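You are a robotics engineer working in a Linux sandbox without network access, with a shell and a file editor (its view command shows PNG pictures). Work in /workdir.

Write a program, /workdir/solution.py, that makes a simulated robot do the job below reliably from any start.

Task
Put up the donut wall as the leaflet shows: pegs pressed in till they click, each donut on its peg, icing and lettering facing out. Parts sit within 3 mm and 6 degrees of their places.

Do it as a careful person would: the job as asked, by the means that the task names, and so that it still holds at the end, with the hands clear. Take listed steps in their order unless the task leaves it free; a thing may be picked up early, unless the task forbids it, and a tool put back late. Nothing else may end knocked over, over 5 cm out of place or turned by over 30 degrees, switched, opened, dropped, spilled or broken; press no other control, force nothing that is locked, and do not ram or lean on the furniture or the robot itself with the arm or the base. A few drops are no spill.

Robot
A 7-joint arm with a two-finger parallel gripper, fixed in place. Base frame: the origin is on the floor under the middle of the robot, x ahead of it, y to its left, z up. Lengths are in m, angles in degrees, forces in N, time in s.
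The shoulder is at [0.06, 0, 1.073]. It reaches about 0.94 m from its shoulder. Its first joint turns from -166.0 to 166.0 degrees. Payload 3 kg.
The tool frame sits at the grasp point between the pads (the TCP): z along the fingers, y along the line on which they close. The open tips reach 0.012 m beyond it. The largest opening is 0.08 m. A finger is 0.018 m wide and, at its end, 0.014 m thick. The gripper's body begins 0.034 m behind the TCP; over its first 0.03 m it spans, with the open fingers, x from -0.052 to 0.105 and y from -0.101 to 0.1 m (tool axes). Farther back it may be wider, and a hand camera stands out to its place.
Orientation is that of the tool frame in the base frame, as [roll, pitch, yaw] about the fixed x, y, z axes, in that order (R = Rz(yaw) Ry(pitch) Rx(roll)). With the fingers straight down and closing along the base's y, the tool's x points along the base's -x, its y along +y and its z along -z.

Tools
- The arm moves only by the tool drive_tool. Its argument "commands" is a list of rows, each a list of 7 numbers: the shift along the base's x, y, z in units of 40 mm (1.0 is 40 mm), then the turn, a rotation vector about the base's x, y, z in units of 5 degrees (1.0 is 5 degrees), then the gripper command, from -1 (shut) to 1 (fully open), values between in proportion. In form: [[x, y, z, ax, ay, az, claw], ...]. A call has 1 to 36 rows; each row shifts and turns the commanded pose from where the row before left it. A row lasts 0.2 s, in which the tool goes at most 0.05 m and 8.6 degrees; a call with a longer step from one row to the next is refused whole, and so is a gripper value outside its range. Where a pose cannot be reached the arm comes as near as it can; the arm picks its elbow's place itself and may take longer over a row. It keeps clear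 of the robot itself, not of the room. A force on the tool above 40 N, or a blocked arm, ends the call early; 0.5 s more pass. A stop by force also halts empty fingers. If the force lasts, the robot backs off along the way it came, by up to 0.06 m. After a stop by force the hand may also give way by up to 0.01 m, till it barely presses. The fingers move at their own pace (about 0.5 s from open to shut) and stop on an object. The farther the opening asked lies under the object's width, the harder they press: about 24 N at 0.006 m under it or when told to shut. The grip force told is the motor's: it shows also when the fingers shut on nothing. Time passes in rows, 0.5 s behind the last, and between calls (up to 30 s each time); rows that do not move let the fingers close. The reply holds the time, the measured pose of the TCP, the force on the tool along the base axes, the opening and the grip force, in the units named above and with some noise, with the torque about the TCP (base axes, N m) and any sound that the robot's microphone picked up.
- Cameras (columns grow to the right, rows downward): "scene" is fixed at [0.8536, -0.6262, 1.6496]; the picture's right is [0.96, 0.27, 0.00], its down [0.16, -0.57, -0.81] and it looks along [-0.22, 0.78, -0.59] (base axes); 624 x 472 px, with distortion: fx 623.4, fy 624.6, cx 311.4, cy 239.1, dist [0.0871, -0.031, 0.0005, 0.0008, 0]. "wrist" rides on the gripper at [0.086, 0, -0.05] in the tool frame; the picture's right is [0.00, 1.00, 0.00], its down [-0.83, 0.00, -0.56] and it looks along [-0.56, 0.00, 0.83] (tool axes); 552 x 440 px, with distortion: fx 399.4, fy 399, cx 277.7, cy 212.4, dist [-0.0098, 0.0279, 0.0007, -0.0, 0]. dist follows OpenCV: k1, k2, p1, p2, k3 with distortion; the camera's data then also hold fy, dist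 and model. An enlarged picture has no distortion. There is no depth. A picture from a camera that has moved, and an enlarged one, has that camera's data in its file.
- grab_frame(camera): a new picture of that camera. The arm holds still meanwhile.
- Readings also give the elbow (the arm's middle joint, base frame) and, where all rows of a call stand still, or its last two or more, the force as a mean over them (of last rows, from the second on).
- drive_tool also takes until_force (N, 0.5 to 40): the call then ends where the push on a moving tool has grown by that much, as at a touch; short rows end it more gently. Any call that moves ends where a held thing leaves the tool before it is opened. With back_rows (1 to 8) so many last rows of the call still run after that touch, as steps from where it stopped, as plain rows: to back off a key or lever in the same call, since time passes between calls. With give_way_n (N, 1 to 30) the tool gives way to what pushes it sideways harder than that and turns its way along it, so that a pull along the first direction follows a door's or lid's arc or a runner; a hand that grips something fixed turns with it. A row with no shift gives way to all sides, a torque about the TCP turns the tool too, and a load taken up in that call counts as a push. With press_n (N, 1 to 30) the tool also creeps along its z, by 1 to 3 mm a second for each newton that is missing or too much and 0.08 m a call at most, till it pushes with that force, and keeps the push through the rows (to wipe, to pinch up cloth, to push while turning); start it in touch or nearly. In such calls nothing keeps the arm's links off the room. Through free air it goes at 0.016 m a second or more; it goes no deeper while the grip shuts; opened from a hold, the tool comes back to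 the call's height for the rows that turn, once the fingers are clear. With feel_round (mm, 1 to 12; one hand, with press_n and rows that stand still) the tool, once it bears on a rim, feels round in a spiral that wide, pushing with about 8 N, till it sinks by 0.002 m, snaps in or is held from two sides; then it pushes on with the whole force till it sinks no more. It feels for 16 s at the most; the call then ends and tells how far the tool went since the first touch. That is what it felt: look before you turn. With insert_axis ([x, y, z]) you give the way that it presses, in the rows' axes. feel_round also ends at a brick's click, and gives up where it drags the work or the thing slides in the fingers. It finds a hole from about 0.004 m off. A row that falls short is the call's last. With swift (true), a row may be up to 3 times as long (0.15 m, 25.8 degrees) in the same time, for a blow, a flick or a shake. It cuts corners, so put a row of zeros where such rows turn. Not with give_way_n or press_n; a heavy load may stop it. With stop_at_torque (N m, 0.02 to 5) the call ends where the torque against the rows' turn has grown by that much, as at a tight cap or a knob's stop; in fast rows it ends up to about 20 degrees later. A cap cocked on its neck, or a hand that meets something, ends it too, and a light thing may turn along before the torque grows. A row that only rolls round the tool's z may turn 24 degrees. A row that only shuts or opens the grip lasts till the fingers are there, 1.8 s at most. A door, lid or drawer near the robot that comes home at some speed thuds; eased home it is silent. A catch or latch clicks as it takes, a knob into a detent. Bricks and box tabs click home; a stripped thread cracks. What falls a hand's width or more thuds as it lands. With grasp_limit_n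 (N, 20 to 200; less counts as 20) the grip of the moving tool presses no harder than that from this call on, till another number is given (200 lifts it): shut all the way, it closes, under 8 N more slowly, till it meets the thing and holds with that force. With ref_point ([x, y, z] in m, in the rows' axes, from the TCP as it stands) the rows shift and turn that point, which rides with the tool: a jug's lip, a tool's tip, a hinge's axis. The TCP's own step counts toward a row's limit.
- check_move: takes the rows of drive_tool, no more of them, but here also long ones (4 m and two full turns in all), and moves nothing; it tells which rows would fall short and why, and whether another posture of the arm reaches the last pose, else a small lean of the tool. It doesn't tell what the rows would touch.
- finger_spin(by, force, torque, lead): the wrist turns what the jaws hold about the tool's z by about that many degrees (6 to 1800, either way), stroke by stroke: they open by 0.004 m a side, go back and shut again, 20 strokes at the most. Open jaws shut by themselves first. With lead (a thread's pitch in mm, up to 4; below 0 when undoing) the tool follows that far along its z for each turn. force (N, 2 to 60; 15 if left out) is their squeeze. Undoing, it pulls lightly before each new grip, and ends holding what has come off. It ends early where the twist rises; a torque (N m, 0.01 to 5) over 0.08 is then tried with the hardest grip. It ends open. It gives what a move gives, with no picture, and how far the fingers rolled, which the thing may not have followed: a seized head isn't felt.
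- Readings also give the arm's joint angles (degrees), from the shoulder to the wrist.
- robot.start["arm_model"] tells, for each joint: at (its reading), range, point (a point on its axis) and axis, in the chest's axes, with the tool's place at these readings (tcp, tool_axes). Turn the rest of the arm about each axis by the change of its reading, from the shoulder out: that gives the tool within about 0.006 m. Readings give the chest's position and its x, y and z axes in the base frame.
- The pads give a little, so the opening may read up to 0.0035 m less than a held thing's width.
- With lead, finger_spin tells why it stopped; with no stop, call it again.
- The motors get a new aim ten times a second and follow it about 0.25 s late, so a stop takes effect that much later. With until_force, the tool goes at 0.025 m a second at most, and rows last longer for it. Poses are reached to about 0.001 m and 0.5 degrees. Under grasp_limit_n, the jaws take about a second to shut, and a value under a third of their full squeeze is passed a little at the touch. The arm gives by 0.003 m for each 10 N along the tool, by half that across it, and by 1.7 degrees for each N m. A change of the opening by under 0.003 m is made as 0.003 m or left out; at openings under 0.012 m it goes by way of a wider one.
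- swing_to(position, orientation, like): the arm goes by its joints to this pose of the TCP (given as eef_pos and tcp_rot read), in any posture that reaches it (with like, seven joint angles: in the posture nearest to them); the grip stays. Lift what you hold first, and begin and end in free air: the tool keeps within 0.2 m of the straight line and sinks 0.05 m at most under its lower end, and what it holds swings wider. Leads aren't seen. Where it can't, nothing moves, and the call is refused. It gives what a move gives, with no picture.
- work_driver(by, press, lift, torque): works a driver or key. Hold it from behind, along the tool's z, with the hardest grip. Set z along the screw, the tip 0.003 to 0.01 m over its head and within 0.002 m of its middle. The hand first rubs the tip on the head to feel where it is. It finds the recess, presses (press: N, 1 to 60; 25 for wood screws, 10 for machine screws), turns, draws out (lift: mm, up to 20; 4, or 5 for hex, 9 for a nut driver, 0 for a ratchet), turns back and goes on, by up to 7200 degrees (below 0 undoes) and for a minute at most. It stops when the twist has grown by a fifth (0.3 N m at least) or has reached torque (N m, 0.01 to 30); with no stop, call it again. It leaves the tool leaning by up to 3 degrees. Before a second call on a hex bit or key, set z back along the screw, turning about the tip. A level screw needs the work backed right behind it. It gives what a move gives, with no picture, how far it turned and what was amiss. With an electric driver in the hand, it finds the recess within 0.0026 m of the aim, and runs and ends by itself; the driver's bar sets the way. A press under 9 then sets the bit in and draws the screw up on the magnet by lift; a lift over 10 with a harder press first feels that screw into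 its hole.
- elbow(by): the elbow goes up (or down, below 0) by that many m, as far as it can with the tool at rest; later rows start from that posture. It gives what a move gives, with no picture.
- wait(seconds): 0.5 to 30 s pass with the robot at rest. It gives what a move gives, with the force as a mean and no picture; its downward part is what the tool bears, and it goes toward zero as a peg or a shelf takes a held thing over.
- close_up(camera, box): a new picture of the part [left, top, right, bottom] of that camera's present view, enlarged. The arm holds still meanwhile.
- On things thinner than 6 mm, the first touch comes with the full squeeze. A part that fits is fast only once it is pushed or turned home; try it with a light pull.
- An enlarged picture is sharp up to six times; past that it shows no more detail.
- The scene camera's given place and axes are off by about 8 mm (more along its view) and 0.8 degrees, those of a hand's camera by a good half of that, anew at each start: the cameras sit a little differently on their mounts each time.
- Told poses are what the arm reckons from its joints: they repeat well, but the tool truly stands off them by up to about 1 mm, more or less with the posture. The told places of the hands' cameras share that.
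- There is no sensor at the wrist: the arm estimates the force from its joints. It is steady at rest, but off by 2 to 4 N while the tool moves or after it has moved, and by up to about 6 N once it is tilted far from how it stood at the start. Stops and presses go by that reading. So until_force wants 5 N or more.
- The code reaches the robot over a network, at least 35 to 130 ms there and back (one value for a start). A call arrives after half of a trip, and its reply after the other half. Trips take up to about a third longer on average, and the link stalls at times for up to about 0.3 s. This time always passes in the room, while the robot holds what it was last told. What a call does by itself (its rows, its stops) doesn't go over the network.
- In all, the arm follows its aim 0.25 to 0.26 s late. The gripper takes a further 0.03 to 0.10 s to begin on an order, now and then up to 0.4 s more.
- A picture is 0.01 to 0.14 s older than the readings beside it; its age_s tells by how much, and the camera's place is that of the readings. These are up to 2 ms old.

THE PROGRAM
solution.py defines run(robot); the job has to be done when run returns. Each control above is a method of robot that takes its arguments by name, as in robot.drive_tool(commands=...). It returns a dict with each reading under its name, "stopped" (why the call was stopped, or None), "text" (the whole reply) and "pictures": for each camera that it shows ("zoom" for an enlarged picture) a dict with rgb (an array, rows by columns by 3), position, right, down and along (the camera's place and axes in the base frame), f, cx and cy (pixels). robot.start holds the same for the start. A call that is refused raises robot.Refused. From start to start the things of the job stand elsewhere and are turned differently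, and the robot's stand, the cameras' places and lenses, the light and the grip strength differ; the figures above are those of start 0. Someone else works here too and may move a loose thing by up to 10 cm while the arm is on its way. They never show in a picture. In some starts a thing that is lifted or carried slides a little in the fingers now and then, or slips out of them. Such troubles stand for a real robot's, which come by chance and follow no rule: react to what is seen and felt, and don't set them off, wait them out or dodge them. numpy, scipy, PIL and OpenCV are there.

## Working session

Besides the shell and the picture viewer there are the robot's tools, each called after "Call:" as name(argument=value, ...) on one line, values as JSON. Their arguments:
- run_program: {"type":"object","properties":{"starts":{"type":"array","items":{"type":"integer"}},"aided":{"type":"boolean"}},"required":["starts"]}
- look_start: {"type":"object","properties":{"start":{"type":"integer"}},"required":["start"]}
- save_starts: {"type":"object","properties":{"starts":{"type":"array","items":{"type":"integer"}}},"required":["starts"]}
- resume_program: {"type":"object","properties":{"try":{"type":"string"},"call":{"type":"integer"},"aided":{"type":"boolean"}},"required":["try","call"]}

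Start 0 reads:
time: 0.0
eef_pos: [0.2154, 0.4126, 1.0658]
tcp_rot: [-180.0, 0.0, -180.0]
force: [0.0, 0.0, 0.0]
torque: [0.0, 0.0, 0.0]
opening: 0.08
grip_force: 0.2
joint angles: [69.3, -18.0, 0.0, 138.8, 0.0, 59.1, 69.4]
elbow: [0.053, -0.0181, 1.3989]
chest position: [-0.0001, 0.0001, 1.073]
chest axes: [[1.0, -0.0002, 0.0], [0.0002, 1.0, 0.0], [0.0, 0.0, 1.0]]
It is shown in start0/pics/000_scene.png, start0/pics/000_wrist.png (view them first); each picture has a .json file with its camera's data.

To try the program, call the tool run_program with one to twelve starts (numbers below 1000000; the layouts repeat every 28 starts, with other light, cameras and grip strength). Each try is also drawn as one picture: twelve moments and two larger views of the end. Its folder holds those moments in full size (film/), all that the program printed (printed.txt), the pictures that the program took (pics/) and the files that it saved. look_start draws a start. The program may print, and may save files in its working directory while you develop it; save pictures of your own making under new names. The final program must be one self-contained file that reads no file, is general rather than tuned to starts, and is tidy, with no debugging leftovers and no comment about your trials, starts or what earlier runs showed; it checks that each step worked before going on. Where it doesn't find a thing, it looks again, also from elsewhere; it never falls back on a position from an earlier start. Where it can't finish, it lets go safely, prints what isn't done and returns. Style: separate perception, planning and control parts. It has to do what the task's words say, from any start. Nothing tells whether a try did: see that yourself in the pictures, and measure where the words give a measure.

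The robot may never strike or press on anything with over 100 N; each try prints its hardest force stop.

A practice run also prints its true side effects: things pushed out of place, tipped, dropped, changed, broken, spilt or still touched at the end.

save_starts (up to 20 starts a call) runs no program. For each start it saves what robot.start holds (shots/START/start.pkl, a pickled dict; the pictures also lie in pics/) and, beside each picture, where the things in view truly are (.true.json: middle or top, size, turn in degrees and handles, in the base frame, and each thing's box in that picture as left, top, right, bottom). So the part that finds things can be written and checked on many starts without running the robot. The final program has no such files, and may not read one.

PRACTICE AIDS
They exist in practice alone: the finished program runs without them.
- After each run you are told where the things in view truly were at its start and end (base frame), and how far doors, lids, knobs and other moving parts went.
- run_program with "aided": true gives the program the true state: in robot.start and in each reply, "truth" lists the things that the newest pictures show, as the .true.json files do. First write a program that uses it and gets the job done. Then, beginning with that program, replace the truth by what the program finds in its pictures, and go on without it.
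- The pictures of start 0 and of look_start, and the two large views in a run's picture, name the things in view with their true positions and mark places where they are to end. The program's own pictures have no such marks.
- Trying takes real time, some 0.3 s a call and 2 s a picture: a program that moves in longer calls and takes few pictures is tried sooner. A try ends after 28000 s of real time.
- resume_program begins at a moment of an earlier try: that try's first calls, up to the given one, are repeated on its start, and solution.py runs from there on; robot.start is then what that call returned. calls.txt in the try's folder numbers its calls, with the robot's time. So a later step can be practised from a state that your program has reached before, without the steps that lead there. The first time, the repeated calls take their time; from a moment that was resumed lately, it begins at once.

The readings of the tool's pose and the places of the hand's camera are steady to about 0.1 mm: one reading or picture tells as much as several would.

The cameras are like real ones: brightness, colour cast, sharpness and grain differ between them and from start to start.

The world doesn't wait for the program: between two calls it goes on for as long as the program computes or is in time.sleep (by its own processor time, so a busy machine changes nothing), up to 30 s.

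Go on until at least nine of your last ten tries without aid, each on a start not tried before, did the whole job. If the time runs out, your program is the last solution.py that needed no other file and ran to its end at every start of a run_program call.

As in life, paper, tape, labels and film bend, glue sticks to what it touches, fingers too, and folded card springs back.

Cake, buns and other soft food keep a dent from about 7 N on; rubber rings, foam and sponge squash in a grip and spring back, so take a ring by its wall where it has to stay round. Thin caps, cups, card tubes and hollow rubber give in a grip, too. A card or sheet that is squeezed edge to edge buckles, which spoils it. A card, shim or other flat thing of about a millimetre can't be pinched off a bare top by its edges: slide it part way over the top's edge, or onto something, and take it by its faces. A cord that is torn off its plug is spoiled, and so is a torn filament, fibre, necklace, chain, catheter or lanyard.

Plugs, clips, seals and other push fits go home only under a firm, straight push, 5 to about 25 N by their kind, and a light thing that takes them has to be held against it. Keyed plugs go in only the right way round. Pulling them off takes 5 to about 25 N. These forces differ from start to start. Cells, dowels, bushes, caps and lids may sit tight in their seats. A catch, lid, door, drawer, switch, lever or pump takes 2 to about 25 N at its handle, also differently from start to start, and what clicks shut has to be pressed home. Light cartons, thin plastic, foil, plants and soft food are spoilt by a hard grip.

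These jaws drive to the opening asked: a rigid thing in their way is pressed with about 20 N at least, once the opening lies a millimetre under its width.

```bash
cd /workdir; ls -laR . | head -50; cat start0/pics/*.json; nproc; free -g; python3 -V
```

```text
.:
total 16
drwxr-xr-x  4 agent agent 4096 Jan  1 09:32 .
drwxr-xr-x 22 root  root  4096 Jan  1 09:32 ..
drwxr-xr-x  2 agent agent 4096 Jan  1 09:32 pics
drwxr-xr-x  3 agent agent 4096 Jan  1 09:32 start0

./pics:
total 8
drwxr-xr-x 2 agent agent 4096 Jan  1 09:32 .
drwxr-xr-x 4 agent agent 4096 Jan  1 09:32 ..

./start0:
total 12
drwxr-xr-x 3 agent agent 4096 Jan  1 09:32 .
drwxr-xr-x 4 agent agent 4096 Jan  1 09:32 ..
drwxr-xr-x 2 agent agent 4096 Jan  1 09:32 pics

./start0/pics:
total 848
drwxr-xr-x 2 agent agent   4096 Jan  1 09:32 .
drwxr-xr-x 3 agent agent   4096 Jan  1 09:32 ..
-rw-r--r-- 1 agent agent    275 Jan  1  1970 000_scene.json
-rw-r--r-- 1 agent agent 466664 Jan  1  1970 000_scene.png
-rw-r--r-- 1 agent agent    271 Jan  1  1970 000_wrist.json
-rw-r--r-- 1 agent agent 381343 Jan  1  1970 000_wrist.png
{"position": [0.8536, -0.6262, 1.6496], "right": [0.9634, 0.2681, 0.0], "down": [0.1583, -0.5691, -0.8069], "along": [-0.2163, 0.7773, -0.5907], "f": 623.4, "cx": 311.4, "cy": 239.1, "fy": 624.6, "dist": [0.0871, -0.031, 0.0005, 0.0008, 0], "model": "radial", "age_s": 0.046}{"position": [0.1295, 0.4136, 1.1155], "right": [0.0023, 1.0, -0.0006], "down": [0.827, -0.0015, 0.5622], "along": [0.5622, -0.0017, -0.827], "f": 399.4, "cx": 277.7, "cy": 212.4, "fy": 399.0, "dist": [-0.0098, 0.0279, 0.0007, -0.0, 0], "model": "radial", "age_s": 0.013}2
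               total        used        free      shared  buff/cache   available
Mem:               3           0           3           0           0           3
Swap:              0           0           0
Python 3.13.15
```

View /workdir/start0/pics/000_scene.png

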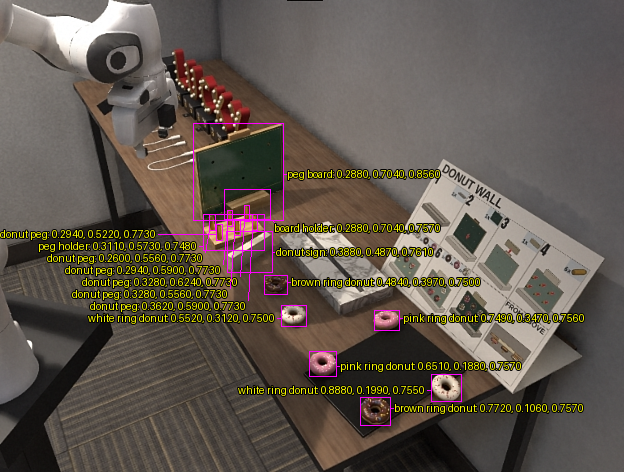

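View /workdir/start0/pics/000_wrist.png

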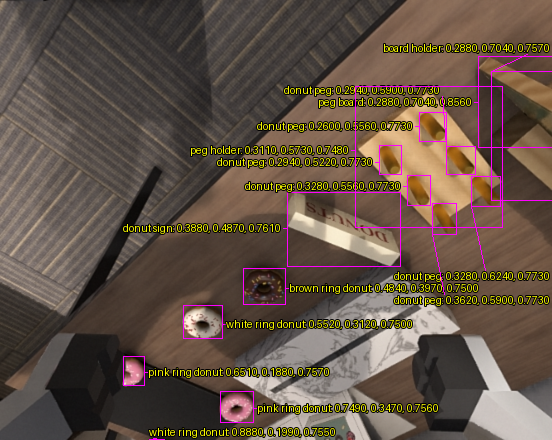

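Call:
save_starts(starts=[0,1,2,3,4,5,6,7,8,9,10,11,12,13])

```text
shots/0: start.pkl, pics/000_scene.true.json, pics/000_wrist.true.json
shots/1: start.pkl, pics/000_scene.true.json, pics/000_wrist.true.json
shots/2: start.pkl, pics/000_scene.true.json, pics/000_wrist.true.json
shots/3: start.pkl, pics/000_scene.true.json, pics/000_wrist.true.json
shots/4: start.pkl, pics/000_scene.true.json, pics/000_wrist.true.json
shots/5: start.pkl, pics/000_scene.true.json, pics/000_wrist.true.json
shots/6: start.pkl, pics/000_scene.true.json, pics/000_wrist.true.json
shots/7: start.pkl, pics/000_scene.true.json, pics/000_wrist.true.json
shots/8: start.pkl, pics/000_scene.true.json, pics/000_wrist.true.json
shots/9: start.pkl, pics/000_scene.true.json, pics/000_wrist.true.json
shots/10: start.pkl, pics/000_scene.true.json, pics/000_wrist.true.json
shots/11: start.pkl, pics/000_scene.true.json, pics/000_wrist.true.json
shots/12: start.pkl, pics/000_scene.true.json, pics/000_wrist.true.json
shots/13: start.pkl, pics/000_scene.true.json, pics/000_wrist.true.json
```

Call:
look_start(start=1)

```text
time: 0.0
eef_pos: [0.3863, 0.2935, 1.1144]
tcp_rot: [180.0, 0.0, 180.0]
force: [0.0, 0.0, 0.0]
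torque: [0.0, 0.0, 0.0]
opening: 0.0799
grip_force: 0.1
joint angles: [41.8, -20.7, 0.2, 134.0, 0.1, 66.7, 41.9]
elbow: [0.034, -0.0228, 1.3979]
chest position: [-0.0, 0.0, 1.0731]
chest axes: [[1.0, 0.0, 0.0], [0.0, 1.0, 0.0], [0.0, 0.0, 1.0]]
pictures: runs/002_start1/pics/000_scene.png, runs/002_start1/pics/000_wrist.png
```

```bash
cd /workdir; ls shots/0 shots/0/pics; cat shots/0/pics/000_scene.true.json; echo; python3 -c "
import pickle
s=pickle.load(open('shots/0/start.pkl','rb'))
for k,v in s.items():
    if k=='pictures':
        for c,p in v.items(): print(c,{a:(b.shape if a=='rgb' else b) for a,b in p.items()})
    else: print(k,v)
"
```

```text
shots/0:
pics
start.pkl

shots/0/pics:
000_scene.json
000_scene.png
000_scene.true.json
000_wrist.json
000_wrist.png
000_wrist.true.json
{"time_s": 0.0, "things": [{"name": "peg board", "centre": [0.288, 0.704, 0.856], "size": [0.26, 0.216, 0.012], "yaw": 53.0, "tilt": 90, "foot_top_z": [0.748, 0.964], "box": [193, 123, 283, 220]}, {"name": "donut sign", "centre": [0.388, 0.487, 0.761], "size": [0.13, 0.02, 0.042], "yaw": -115.0, "tilt": 0, "foot_top_z": [0.74, 0.782], "box": [227, 231, 272, 272]}, {"name": "pink ring donut", "centre": [0.651, 0.188, 0.757], "size": [0.054, 0.054, 0.021], "yaw": -165.0, "tilt": 0, "foot_top_z": [0.747, 0.768], "box": [309, 351, 336, 376]}, {"name": "brown ring donut", "centre": [0.484, 0.397, 0.75], "size": [0.054, 0.054, 0.021], "yaw": 59.0, "tilt": 0, "foot_top_z": [0.74, 0.761], "box": [264, 275, 287, 294]}, {"name": "white ring donut", "centre": [0.552, 0.312, 0.75], "size": [0.054, 0.054, 0.021], "yaw": 124.0, "tilt": 0, "foot_top_z": [0.74, 0.761], "box": [281, 305, 306, 326]}, {"name": "white ring donut", "centre": [0.888, 0.199, 0.755], "size": [0.054, 0.054, 0.021], "yaw": 115.0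, "tilt": 13, "foot_top_z": [0.737, 0.773], "box": [431, 374, 461, 401]}, {"name": "pink ring donut", "centre": [0.749, 0.347, 0.756], "size": [0.054, 0.054, 0.021], "yaw": 39.0, "tilt": 15, "foot_top_z": [0.737, 0.774], "box": [374, 310, 399, 330]}, {"name": "brown ring donut", "centre": [0.772, 0.106, 0.757], "size": [0.054, 0.054, 0.021], "yaw": -83.0, "tilt": 0, "foot_top_z": [0.747, 0.768], "box": [360, 397, 390, 425]}, {"name": "donut peg", "centre": [0.26, 0.556, 0.773], "size": [0.012, 0.012, 0.051], "yaw": -45.0, "tilt": 0, "foot_top_z": [0.747, 0.798], "box": [209, 214, 215, 230]}, {"name": "donut peg", "centre": [0.294, 0.59, 0.773], "size": [0.012, 0.012, 0.051], "yaw": -45.0, "tilt": 0, "foot_top_z": [0.747, 0.798], "box": [227, 210, 232, 226]}, {"name": "donut peg", "centre": [0.328, 0.624, 0.773], "size": [0.012, 0.012, 0.051], "yaw": -45.0, "tilt": 0, "foot_top_z": [0.747, 0.798], "box": [244, 205, 249, 221]}, {"name": "donut peg", "centre": [0.294, 0.522, 0.773], "size": [0.012, 0.012, 0.051], "yaw": -45.0, "tilt": 0, "foot_top_z": [0.747, 0.798], "box": [216, 224, 222, 240]}, {"name": "donut peg", "centre": [0.328, 0.556, 0.773], "size": [0.012, 0.012, 0.051], "yaw": -45.0, "tilt": 0, "foot_top_z": [0.747, 0.798], "box": [234, 219, 240, 235]}, {"name": "donut peg", "centre": [0.362, 0.59, 0.773], "size": [0.012, 0.012, 0.051], "yaw": -45.0, "tilt": 0, "foot_top_z": [0.747, 0.798], "box": [252, 214, 257, 230]}, {"name": "peg holder", "centre": [0.311, 0.573, 0.748], "size": [0.084, 0.136, 0.016], "yaw": -45.0, "tilt": 0, "foot_top_z": [0.74, 0.756], "box": [203, 214, 264, 250]}, {"name": "board holder", "centre": [0.288, 0.704, 0.757], "size": [0.08, 0.12, 0.035], "yaw": -37.0, "tilt": 0, "foot_top_z": [0.74, 0.775], "box": [224, 189, 270, 219]}]}
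stopped None
text time: 0.0
eef_pos: [0.2154, 0.4126, 1.0658]
tcp_rot: [-180.0, 0.0, -180.0]
force: [0.0, 0.0, 0.0]
torque: [0.0, 0.0, 0.0]
opening: 0.08
grip_force: 0.2
joint angles: [69.3, -18.0, 0.0, 138.8, 0.0, 59.1, 69.4]
elbow: [0.053, -0.0181, 1.3989]
chest position: [-0.0001, 0.0001, 1.073]
chest axes: [[1.0, -0.0002, 0.0], [0.0002, 1.0, 0.0], [0.0, 0.0, 1.0]]
time 0.0
eef_pos [0.2154, 0.4126, 1.0658]
tcp_rot [-180.0, 0.0, -180.0]
force [0.0, 0.0, 0.0]
torque [0.0, 0.0, 0.0]
opening 0.08
grip_force 0.2
joint angles [69.3, -18.0, 0.0, 138.8, 0.0, 59.1, 69.4]
elbow [0.053, -0.0181, 1.3989]
chest position [-0.0001, 0.0001, 1.073]
chest axes [[1.0, -0.0002, 0.0], [0.0002, 1.0, 0.0], [0.0, 0.0, 1.0]]
scene {'position': array([ 0.8536, -0.6262,  1.6496]), 'right': array([0.9634, 0.2681, 0.    ]), 'down': array([ 0.1583, -0.5691, -0.8069]), 'along': array([-0.2163,  0.7773, -0.5907]), 'f': 623.4, 'cx': 311.4, 'cy': 239.1, 'fy': 624.6, 'dist': array([ 0.0871, -0.031 ,  0.0005,  0.0008,  0.    ]), 'model': 'radial', 'age_s': 0.046, 'rgb': (472, 624, 3)}
wrist {'position': array([0.1295, 0.4136, 1.1155]), 'right': array([ 2.3e-03,  1.0e+00, -6.0e-04]), 'down': array([ 0.827 , -0.0015,  0.5622]), 'along': array([ 0.5622, -0.0017, -0.827 ]), 'f': 399.4, 'cx': 277.7, 'cy': 212.4, 'fy': 399.0, 'dist': array([-0.0098,  0.0279,  0.0007, -0.    ,  0.    ]), 'model': 'radial', 'age_s': 0.013, 'rgb': (440, 552, 3)}
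arm_model {'at': [69.33, -17.97, 0.03, 138.84, 0.02, 59.15, 69.38], 'range': [[-164.0, 164.0], [-99.0, 99.0], [-164.0, 164.0], [6.0, 174.0], [-164.0, 164.0], [-33.0, 179.0], [-209.0, 119.0]], 'point': [[0.06, 0.0, 0.0], [0.06, 0.0, 0.0], [0.0256, -0.0912, 0.3006], [0.0533, -0.0178, 0.326], [0.1844, 0.3303, 0.1998], [0.1844, 0.3303, 0.1998], [0.2154, 0.4126, 0.0928]], 'axis': [[0.0, 0.0, 1.0], [-0.9356, 0.353, 0.0], [-0.1089, -0.2886, 0.9512], [-0.9358, 0.3525, -0.0002], [0.3027, 0.8032, -0.5131], [-0.9357, 0.3527, 0.0002], [-0.0003, -0.0003, -1.0]], 'slides': [False, False, False, False, False, False, False], 'tcp': [0.2154, 0.4126, -0.0072], 'tool_axes': [[-1.0, 0.0005, 0.0003], [0.0005, 1.0, -0.0003], [-0.0003, -0.0003, -1.0]]}
```

View /workdir/runs/002_start1/pics/000_scene.png

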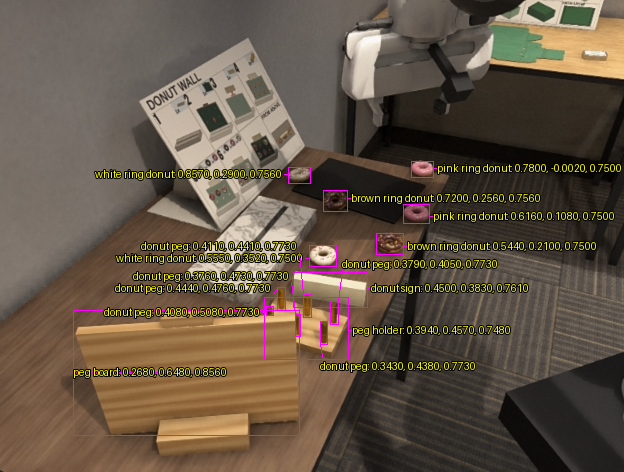

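Call:
save_starts(starts=[14,15,16,17,18,19,20,21,22,23,24,25,26,27])

```text
shots/14: start.pkl, pics/000_scene.true.json, pics/000_wrist.true.json
shots/15: start.pkl, pics/000_scene.true.json, pics/000_wrist.true.json
shots/16: start.pkl, pics/000_scene.true.json, pics/000_wrist.true.json
shots/17: start.pkl, pics/000_scene.true.json, pics/000_wrist.true.json
shots/18: start.pkl, pics/000_scene.true.json, pics/000_wrist.true.json
shots/19: start.pkl, pics/000_scene.true.json, pics/000_wrist.true.json
shots/20: start.pkl, pics/000_scene.true.json, pics/000_wrist.true.json
shots/21: start.pkl, pics/000_scene.true.json, pics/000_wrist.true.json
shots/22: start.pkl, pics/000_scene.true.json, pics/000_wrist.true.json
shots/23: start.pkl, pics/000_scene.true.json, pics/000_wrist.true.json
shots/24: start.pkl, pics/000_scene.true.json, pics/000_wrist.true.json
shots/25: start.pkl, pics/000_scene.true.json, pics/000_wrist.true.json
shots/26: start.pkl, pics/000_scene.true.json, pics/000_wrist.true.json
shots/27: start.pkl, pics/000_scene.true.json, pics/000_wrist.true.json
```

```bash
cd /workdir; mkdir -p dev; cat > dev/mont.py <<'E'
import pickle, numpy as np, cv2, json
for k in range(0,28,6):
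    ims=[]
    for i in range(k,min(k+6,28)):
        s=pickle.load(open(f'shots/{i}/start.pkl','rb'))
        im=s['pictures']['scene']['rgb'][:,:,::-1].copy()
        im=cv2.resize(im,(624,472))
        cv2.putText(im,str(i),(10,30),0,1,(0,255,255),2)
        ims.append(im)
    while len(ims)<6: ims.append(ims[0]*0)
    cv2.imwrite(f'dev/m{k}.png',np.vstack([np.hstack(ims[:3]),np.hstack(ims[3:])]))
for i in range(28):
    s=pickle.load(open(f'shots/{i}/start.pkl','rb'))
    t=json.load(open(f'shots/{i}/pics/000_scene.true.json'))['things']+json.load(open(f'shots/{i}/pics/000_wrist.true.json'))['things']
    print(i,s['eef_pos'],s['chest position'],s['pictures']['scene']['position'],s['pictures']['scene']['rgb'].shape,s['pictures']['wrist']['rgb'].shape,s['pictures']['wrist']['f'])
    seen=set()
    for x in t:
        key=(x['name'],tuple(x['centre']))
        if key in seen or x['name']=='donut peg': continue
        seen.add(key)
        if i<4 or 'ring' not in x['name']: print('    ',x['name'],x['centre'],x['size'],x['yaw'],x['tilt'],x['foot_top_z'])
E
python3 dev/mont.py
```

```text
0 [0.2154, 0.4126, 1.0658] [-0.0001, 0.0001, 1.073] [ 0.8536 -0.6262  1.6496] (472, 624, 3) (440, 552, 3) 399.4
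     peg board [0.288, 0.704, 0.856] [0.26, 0.216, 0.012] 53.0 90 [0.748, 0.964]
     donut sign [0.388, 0.487, 0.761] [0.13, 0.02, 0.042] -115.0 0 [0.74, 0.782]
     pink ring donut [0.651, 0.188, 0.757] [0.054, 0.054, 0.021] -165.0 0 [0.747, 0.768]
     brown ring donut [0.484, 0.397, 0.75] [0.054, 0.054, 0.021] 59.0 0 [0.74, 0.761]
     white ring donut [0.552, 0.312, 0.75] [0.054, 0.054, 0.021] 124.0 0 [0.74, 0.761]
     white ring donut [0.888, 0.199, 0.755] [0.054, 0.054, 0.021] 115.0 13 [0.737, 0.773]
     pink ring donut [0.749, 0.347, 0.756] [0.054, 0.054, 0.021] 39.0 15 [0.737, 0.774]
     brown ring donut [0.772, 0.106, 0.757] [0.054, 0.054, 0.021] -83.0 0 [0.747, 0.768]
     peg holder [0.311, 0.573, 0.748] [0.084, 0.136, 0.016] -45.0 0 [0.74, 0.756]
     board holder [0.288, 0.704, 0.757] [0.08, 0.12, 0.035] -37.0 0 [0.74, 0.775]
1 [0.3863, 0.2935, 1.1144] [-0.0, 0.0, 1.0731] [-0.2323  0.6806  1.4286] (472, 624, 3) (440, 552, 3) 399.4
     peg board [0.268, 0.648, 0.856] [0.26, 0.216, 0.012] 73.0 90 [0.748, 0.964]
     donut sign [0.45, 0.383, 0.761] [0.13, 0.02, 0.042] 55.0 0 [0.74, 0.782]
     pink ring donut [0.616, 0.108, 0.75] [0.054, 0.054, 0.021] -158.0 0 [0.74, 0.761]
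     brown ring donut [0.544, 0.21, 0.75] [0.054, 0.054, 0.021] 102.0 0 [0.74, 0.761]
     white ring donut [0.555, 0.352, 0.75] [0.054, 0.054, 0.021] -109.0 0 [0.74, 0.761]
     white ring donut [0.857, 0.29, 0.756] [0.054, 0.054, 0.021] 139.0 14 [0.737, 0.774]
     pink ring donut [0.78, -0.002, 0.75] [0.054, 0.054, 0.021] -151.0 0 [0.74, 0.761]
     brown ring donut [0.72, 0.256, 0.756] [0.054, 0.054, 0.021] -131.0 17 [0.737, 0.776]
     peg holder [0.394, 0.457, 0.748] [0.084, 0.136, 0.016] -43.0 0 [0.74, 0.756]
2 [0.0032, 0.5196, 1.0959] [-0.0, 0.0002, 1.073] [ 0.6898 -0.2918  1.5771] (472, 624, 3) (440, 552, 3) 399.4
     peg board [0.198, 0.799, 0.856] [0.26, 0.216, 0.012] 54.0 90 [0.748, 0.964]
     donut sign [0.273, 0.677, 0.761] [0.13, 0.02, 0.042] 139.0 0 [0.74, 0.782]
     pink ring donut [0.412, 0.243, 0.75] [0.054, 0.054, 0.021] -178.0 0 [0.74, 0.761]
     brown ring donut [0.517, 0.179, 0.757] [0.054, 0.054, 0.021] 157.0 0 [0.747, 0.768]
     white ring donut [0.395, 0.424, 0.75] [0.054, 0.054, 0.021] 110.0 0 [0.74, 0.761]
     white ring donut [0.809, 0.257, 0.755] [0.054, 0.054, 0.021] 10.0 12 [0.739, 0.771]
     pink ring donut [0.716, 0.301, 0.757] [0.054, 0.054, 0.021] -75.0 0 [0.747, 0.768]
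     brown ring donut [0.718, 0.167, 0.757] [0.054, 0.054, 0.021] -26.0 0 [0.747, 0.768]
     peg holder [0.246, 0.512, 0.748] [0.084, 0.136, 0.016] -17.0 0 [0.74, 0.756]
3 [0.3637, 0.4027, 1.1073] [-0.0001, 0.0, 1.073] [ 0.8056 -0.8882  1.7351] (472, 624, 3) (440, 552, 3) 399.4
     peg board [0.328, 0.576, 0.856] [0.26, 0.216, 0.012] 25.0 90 [0.748, 0.964]
     donut sign [0.435, 0.193, 0.761] [0.13, 0.02, 0.042] -48.0 0 [0.74, 0.782]
     pink ring donut [0.615, 0.026, 0.75] [0.054, 0.054, 0.021] 102.0 0 [0.74, 0.761]
     brown ring donut [0.819, 0.127, 0.755] [0.054, 0.054, 0.021] 104.0 13 [0.737, 0.774]
     white ring donut [0.905, -0.076, 0.75] [0.054, 0.054, 0.021] 44.0 0 [0.74, 0.761]
     white ring donut [0.843, -0.025, 0.757] [0.054, 0.054, 0.021] -132.0 0 [0.747, 0.768]
     pink ring donut [0.781, -0.177, 0.754] [0.054, 0.054, 0.021] -65.0 10 [0.738, 0.77]
     brown ring donut [0.515, 0.104, 0.75] [0.054, 0.054, 0.021] 172.0 0 [0.74, 0.761]
     peg holder [0.328, 0.361, 0.748] [0.084, 0.136, 0.016] -48.0 0 [0.74, 0.756]
     board holder [0.328, 0.576, 0.757] [0.08, 0.12, 0.035] -65.0 0 [0.74, 0.775]
4 [0.3807, 0.2572, 1.112] [0.0002, 0.0, 1.073] [ 0.9468 -0.481   1.8501] (472, 624, 3) (440, 552, 3) 399.4
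     peg board [0.249, 0.651, 0.856] [0.26, 0.216, 0.012] 42.0 90 [0.748, 0.964]
     donut sign [0.458, 0.685, 0.761] [0.13, 0.02, 0.042] 129.0 0 [0.74, 0.782]
5 [0.3918, 0.1232, 1.0643] [0.0001, -0.0, 1.073] [-0.5917  0.4908  1.8296] (472, 624, 3) (440, 552, 3) 399.4
     peg board [0.158, 0.712, 0.856] [0.26, 0.216, 0.012] 35.0 90 [0.748, 0.964]
     donut sign [0.328, 0.691, 0.761] [0.13, 0.02, 0.042] -71.0 0 [0.74, 0.782]
     slate platter [0.635, 0.15, 0.743] [0.18, 0.265, 0.007] -48.0 0 [0.74, 0.747]
6 [0.3601, 0.3043, 1.0564] [0.0001, 0.0, 1.0731] [ 0.6814 -0.5343  1.8624] (472, 624, 3) (440, 552, 3) 399.4
     peg board [0.156, 0.754, 0.856] [0.26, 0.216, 0.012] 77.0 90 [0.748, 0.964]
     donut sign [0.384, 0.695, 0.761] [0.13, 0.02, 0.042] -148.0 0 [0.74, 0.782]
     marble foot [0.488, 0.467, 0.756] [0.29, 0.14, 0.032] -45.0 0 [0.74, 0.772]
     peg holder [0.207, 0.475, 0.748] [0.084, 0.136, 0.016] -49.0 0 [0.74, 0.756]
     slate platter [0.607, 0.173, 0.743] [0.18, 0.265, 0.007] -48.0 0 [0.74, 0.747]
7 [0.4461, 0.0392, 1.03] [0.0001, 0.0001, 1.0728] [ 0.8994 -0.2448  1.5305] (472, 624, 3) (440, 552, 3) 399.4
     peg board [0.331, 0.802, 0.856] [0.26, 0.216, 0.012] 32.0 90 [0.748, 0.964]
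     donut sign [0.411, 0.495, 0.761] [0.13, 0.02, 0.042] -116.0 0 [0.74, 0.782]
8 [0.3922, 0.1074, 1.1041] [0.0001, 0.0, 1.0729] [-0.186  -1.024   2.0281] (472, 624, 3) (440, 552, 3) 399.4
     peg board [0.614, 0.56, 0.856] [0.26, 0.216, 0.012] -22.0 90 [0.748, 0.964]
     donut sign [0.705, 0.424, 0.761] [0.13, 0.02, 0.042] 39.0 0 [0.74, 0.782]
     marble foot [0.625, 0.135, 0.756] [0.29, 0.14, 0.032] -90.0 0 [0.74, 0.772]
9 [0.4193, 0.3478, 1.0169] [-0.0001, 0.0001, 1.0731] [-0.2336  0.5498  1.5834] (472, 624, 3) (440, 552, 3) 399.4
     peg board [0.18, 0.734, 0.856] [0.26, 0.216, 0.012] 47.0 90 [0.748, 0.964]
     donut sign [0.525, 0.76, 0.761] [0.13, 0.02, 0.042] -48.0 0 [0.74, 0.782]
     peg holder [0.329, 0.511, 0.748] [0.084, 0.136, 0.016] -43.0 0 [0.74, 0.756]
     marble foot [0.559, 0.537, 0.756] [0.29, 0.14, 0.032] -45.0 0 [0.74, 0.772]
10 [0.4131, 0.1893, 1.0852] [-0.0, -0.0, 1.0729] [-0.3606  0.4979  1.6687] (472, 624, 3) (440, 552, 3) 399.4
     peg board [0.108, 0.672, 0.856] [0.26, 0.216, 0.012] 48.0 90 [0.748, 0.964]
     donut sign [0.013, 0.76, 0.761] [0.13, 0.02, 0.042] -173.0 0 [0.74, 0.782]
     slate platter [0.597, 0.195, 0.743] [0.18, 0.265, 0.007] -58.0 0 [0.74, 0.747]
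     marble foot [0.417, 0.467, 0.756] [0.29, 0.14, 0.032] -45.0 0 [0.74, 0.772]
11 [0.2767, 0.4707, 1.0968] [0.0001, -0.0002, 1.0731] [ 0.6033 -0.3917  1.4647] (472, 624, 3) (440, 552, 3) 399.4
     peg board [0.332, 0.78, 0.856] [0.26, 0.216, 0.012] 56.0 90 [0.748, 0.964]
     donut sign [0.219, 0.792, 0.761] [0.13, 0.02, 0.042] 52.0 0 [0.74, 0.782]
     peg holder [0.393, 0.645, 0.748] [0.084, 0.136, 0.016] -24.0 0 [0.74, 0.756]
12 [0.4778, 0.2292, 1.1044] [0.0, 0.0001, 1.0728] [-0.496   0.3926  1.3888] (472, 624, 3) (440, 552, 3) 399.4
     peg board [0.045, 0.64, 0.856] [0.26, 0.216, 0.012] 63.0 90 [0.748, 0.964]
     donut sign [0.358, 0.709, 0.761] [0.13, 0.02, 0.042] 112.0 0 [0.74, 0.782]
     slate platter [0.584, 0.205, 0.743] [0.18, 0.265, 0.007] -49.0 0 [0.74, 0.747]
     marble foot [0.417, 0.467, 0.756] [0.29, 0.14, 0.032] -45.0 0 [0.74, 0.772]
13 [0.3686, 0.3781, 1.0363] [-0.0001, 0.0001, 1.0728] [ 0.9321 -0.3827  1.4041] (472, 624, 3) (440, 552, 3) 399.4
     peg board [0.326, 0.787, 0.856] [0.26, 0.216, 0.012] 57.0 90 [0.748, 0.964]
     donut sign [0.494, 0.614, 0.761] [0.13, 0.02, 0.042] 48.0 0 [0.74, 0.782]
     peg holder [0.355, 0.494, 0.748] [0.084, 0.136, 0.016] -14.0 0 [0.74, 0.756]
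     marble foot [0.629, 0.467, 0.756] [0.29, 0.14, 0.032] -45.0 0 [0.74, 0.772]
14 [0.3983, 0.0995, 1.1148] [0.0001, 0.0001, 1.073] [ 0.5809 -0.5259  2.3344] (472, 624, 3) (440, 552, 3) 399.4
     peg board [0.098, 0.735, 0.856] [0.26, 0.216, 0.012] 32.0 90 [0.748, 0.964]
     donut sign [0.6, 0.714, 0.761] [0.13, 0.02, 0.042] 159.0 0 [0.74, 0.782]
15 [0.2907, 0.3884, 1.1158] [0.0, 0.0001, 1.0729] [ 0.7825 -0.1709  1.5839] (472, 624, 3) (440, 552, 3) 399.4
     peg board [0.18, 0.762, 0.856] [0.26, 0.216, 0.012] 27.0 90 [0.748, 0.964]
     donut sign [0.038, 0.79, 0.761] [0.13, 0.02, 0.042] 38.0 0 [0.74, 0.782]
     marble foot [0.488, 0.537, 0.756] [0.29, 0.14, 0.032] -45.0 0 [0.74, 0.772]
     peg holder [0.252, 0.645, 0.748] [0.084, 0.136, 0.016] -34.0 0 [0.74, 0.756]
16 [0.4691, 0.018, 1.0488] [0.0, 0.0001, 1.0729] [ 0.4905 -0.6375  1.404 ] (472, 624, 3) (440, 552, 3) 399.4
     peg board [0.206, 0.624, 0.856] [0.26, 0.216, 0.012] 43.0 90 [0.748, 0.964]
     donut sign [0.301, 0.288, 0.761] [0.13, 0.02, 0.042] -57.0 0 [0.74, 0.782]
     slate platter [0.605, 0.042, 0.743] [0.18, 0.265, 0.007] -39.0 0 [0.74, 0.747]
     marble foot [0.488, 0.325, 0.756] [0.29, 0.14, 0.032] -45.0 0 [0.74, 0.772]
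17 [0.3842, 0.0206, 1.0632] [0.0002, 0.0001, 1.0729] [ 0.7876 -0.3231  1.761 ] (472, 624, 3) (440, 552, 3) 399.4
     peg board [0.42, 0.651, 0.856] [0.26, 0.216, 0.012] 64.0 90 [0.748, 0.964]
     donut sign [0.497, 0.526, 0.761] [0.13, 0.02, 0.042] -6.0 0 [0.74, 0.782]
     peg holder [0.471, 0.321, 0.748] [0.084, 0.136, 0.016] -56.0 0 [0.74, 0.756]
18 [0.484, 0.0301, 1.0576] [0.0001, -0.0001, 1.0729] [-0.564   0.5884  1.806 ] (472, 624, 3) (440, 552, 3) 399.4
     peg board [0.177, 0.671, 0.856] [0.26, 0.216, 0.012] 26.0 90 [0.748, 0.964]
     donut sign [0.514, 0.336, 0.761] [0.13, 0.02, 0.042] -41.0 0 [0.74, 0.782]
     slate platter [0.686, 0.205, 0.743] [0.18, 0.265, 0.007] -47.0 0 [0.74, 0.747]
19 [0.394, 0.0548, 1.0683] [0.0, 0.0001, 1.0729] [ 0.6063 -0.2419  1.7053] (472, 624, 3) (440, 552, 3) 399.4
     peg board [0.209, 0.712, 0.856] [0.26, 0.216, 0.012] 29.0 90 [0.748, 0.964]
     donut sign [0.625, 0.647, 0.761] [0.13, 0.02, 0.042] 150.0 0 [0.74, 0.782]
     slate platter [0.667, 0.19, 0.743] [0.18, 0.265, 0.007] -45.0 0 [0.74, 0.747]
20 [0.1356, 0.4252, 1.0238] [0.0001, 0.0, 1.0731] [ 0.4605 -0.4175  1.4337] (472, 624, 3) (440, 552, 3) 399.4
     peg board [0.22, 0.703, 0.856] [0.26, 0.216, 0.012] 58.0 90 [0.748, 0.964]
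     donut sign [0.576, 0.658, 0.761] [0.13, 0.02, 0.042] 76.0 0 [0.74, 0.782]
     peg holder [0.252, 0.526, 0.748] [0.084, 0.136, 0.016] -54.0 0 [0.74, 0.756]
     board holder [0.22, 0.703, 0.757] [0.08, 0.12, 0.035] -32.0 0 [0.74, 0.775]
21 [0.3948, 0.1117, 1.1068] [0.0001, 0.0, 1.0732] [ 0.598  -0.2871  1.6141] (472, 624, 3) (440, 552, 3) 399.4
     peg board [0.203, 0.766, 0.856] [0.26, 0.216, 0.012] 57.0 90 [0.748, 0.964]
     donut sign [0.324, 0.537, 0.761] [0.13, 0.02, 0.042] 10.0 0 [0.74, 0.782]
22 [0.3796, -0.2868, 1.0136] [0.0, 0.0, 1.0731] [ 0.4045 -1.2263  1.6848] (472, 624, 3) (440, 552, 3) 399.4
     peg board [0.728, 0.265, 0.856] [0.26, 0.216, 0.012] 21.0 90 [0.748, 0.964]
     donut sign [0.879, 0.068, 0.761] [0.13, 0.02, 0.042] 150.0 0 [0.74, 0.782]
23 [-0.0262, 0.4822, 1.0436] [-0.0002, 0.0, 1.0731] [ 0.5506 -0.2505  1.701 ] (472, 624, 3) (440, 552, 3) 399.4
     peg board [0.349, 0.802, 0.856] [0.26, 0.216, 0.012] 50.0 90 [0.748, 0.964]
     donut sign [0.563, 0.454, 0.761] [0.13, 0.02, 0.042] 134.0 0 [0.74, 0.782]
24 [0.3597, 0.2048, 1.0952] [0.0, 0.0001, 1.073] [ 0.8036 -0.0215  1.5761] (472, 624, 3) (440, 552, 3) 399.4
     peg board [0.198, 0.814, 0.856] [0.26, 0.216, 0.012] 57.0 90 [0.748, 0.964]
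     donut sign [0.342, 0.576, 0.761] [0.13, 0.02, 0.042] -90.0 0 [0.74, 0.782]
25 [0.3645, 0.4252, 1.0088] [0.0001, 0.0001, 1.0728] [ 0.7925 -0.1962  1.6363] (472, 624, 3) (440, 552, 3) 399.4
     peg board [0.226, 0.761, 0.856] [0.26, 0.216, 0.012] 20.0 90 [0.748, 0.964]
     donut sign [0.512, 0.738, 0.761] [0.13, 0.02, 0.042] -76.0 0 [0.74, 0.782]
     peg holder [0.364, 0.561, 0.748] [0.084, 0.136, 0.016] -44.0 0 [0.74, 0.756]
     marble foot [0.559, 0.467, 0.756] [0.29, 0.14, 0.032] -45.0 0 [0.74, 0.772]
26 [-0.1487, 0.4777, 1.0942] [-0.0001, -0.0001, 1.073] [ 0.7499 -0.4593  1.9093] (472, 624, 3) (440, 552, 3) 399.4
     peg board [0.14, 0.753, 0.856] [0.26, 0.216, 0.012] 46.0 90 [0.748, 0.964]
     donut sign [0.384, 0.752, 0.761] [0.13, 0.02, 0.042] 32.0 0 [0.74, 0.782]
27 [0.1303, 0.4473, 1.1155] [-0.0001, -0.0001, 1.0728] [ 0.8094 -0.3052  1.5456] (472, 624, 3) (440, 552, 3) 399.4
     peg board [0.286, 0.83, 0.856] [0.26, 0.216, 0.012] 37.0 90 [0.748, 0.964]
     donut sign [0.376, 0.465, 0.761] [0.13, 0.02, 0.042] 68.0 0 [0.74, 0.782]
```

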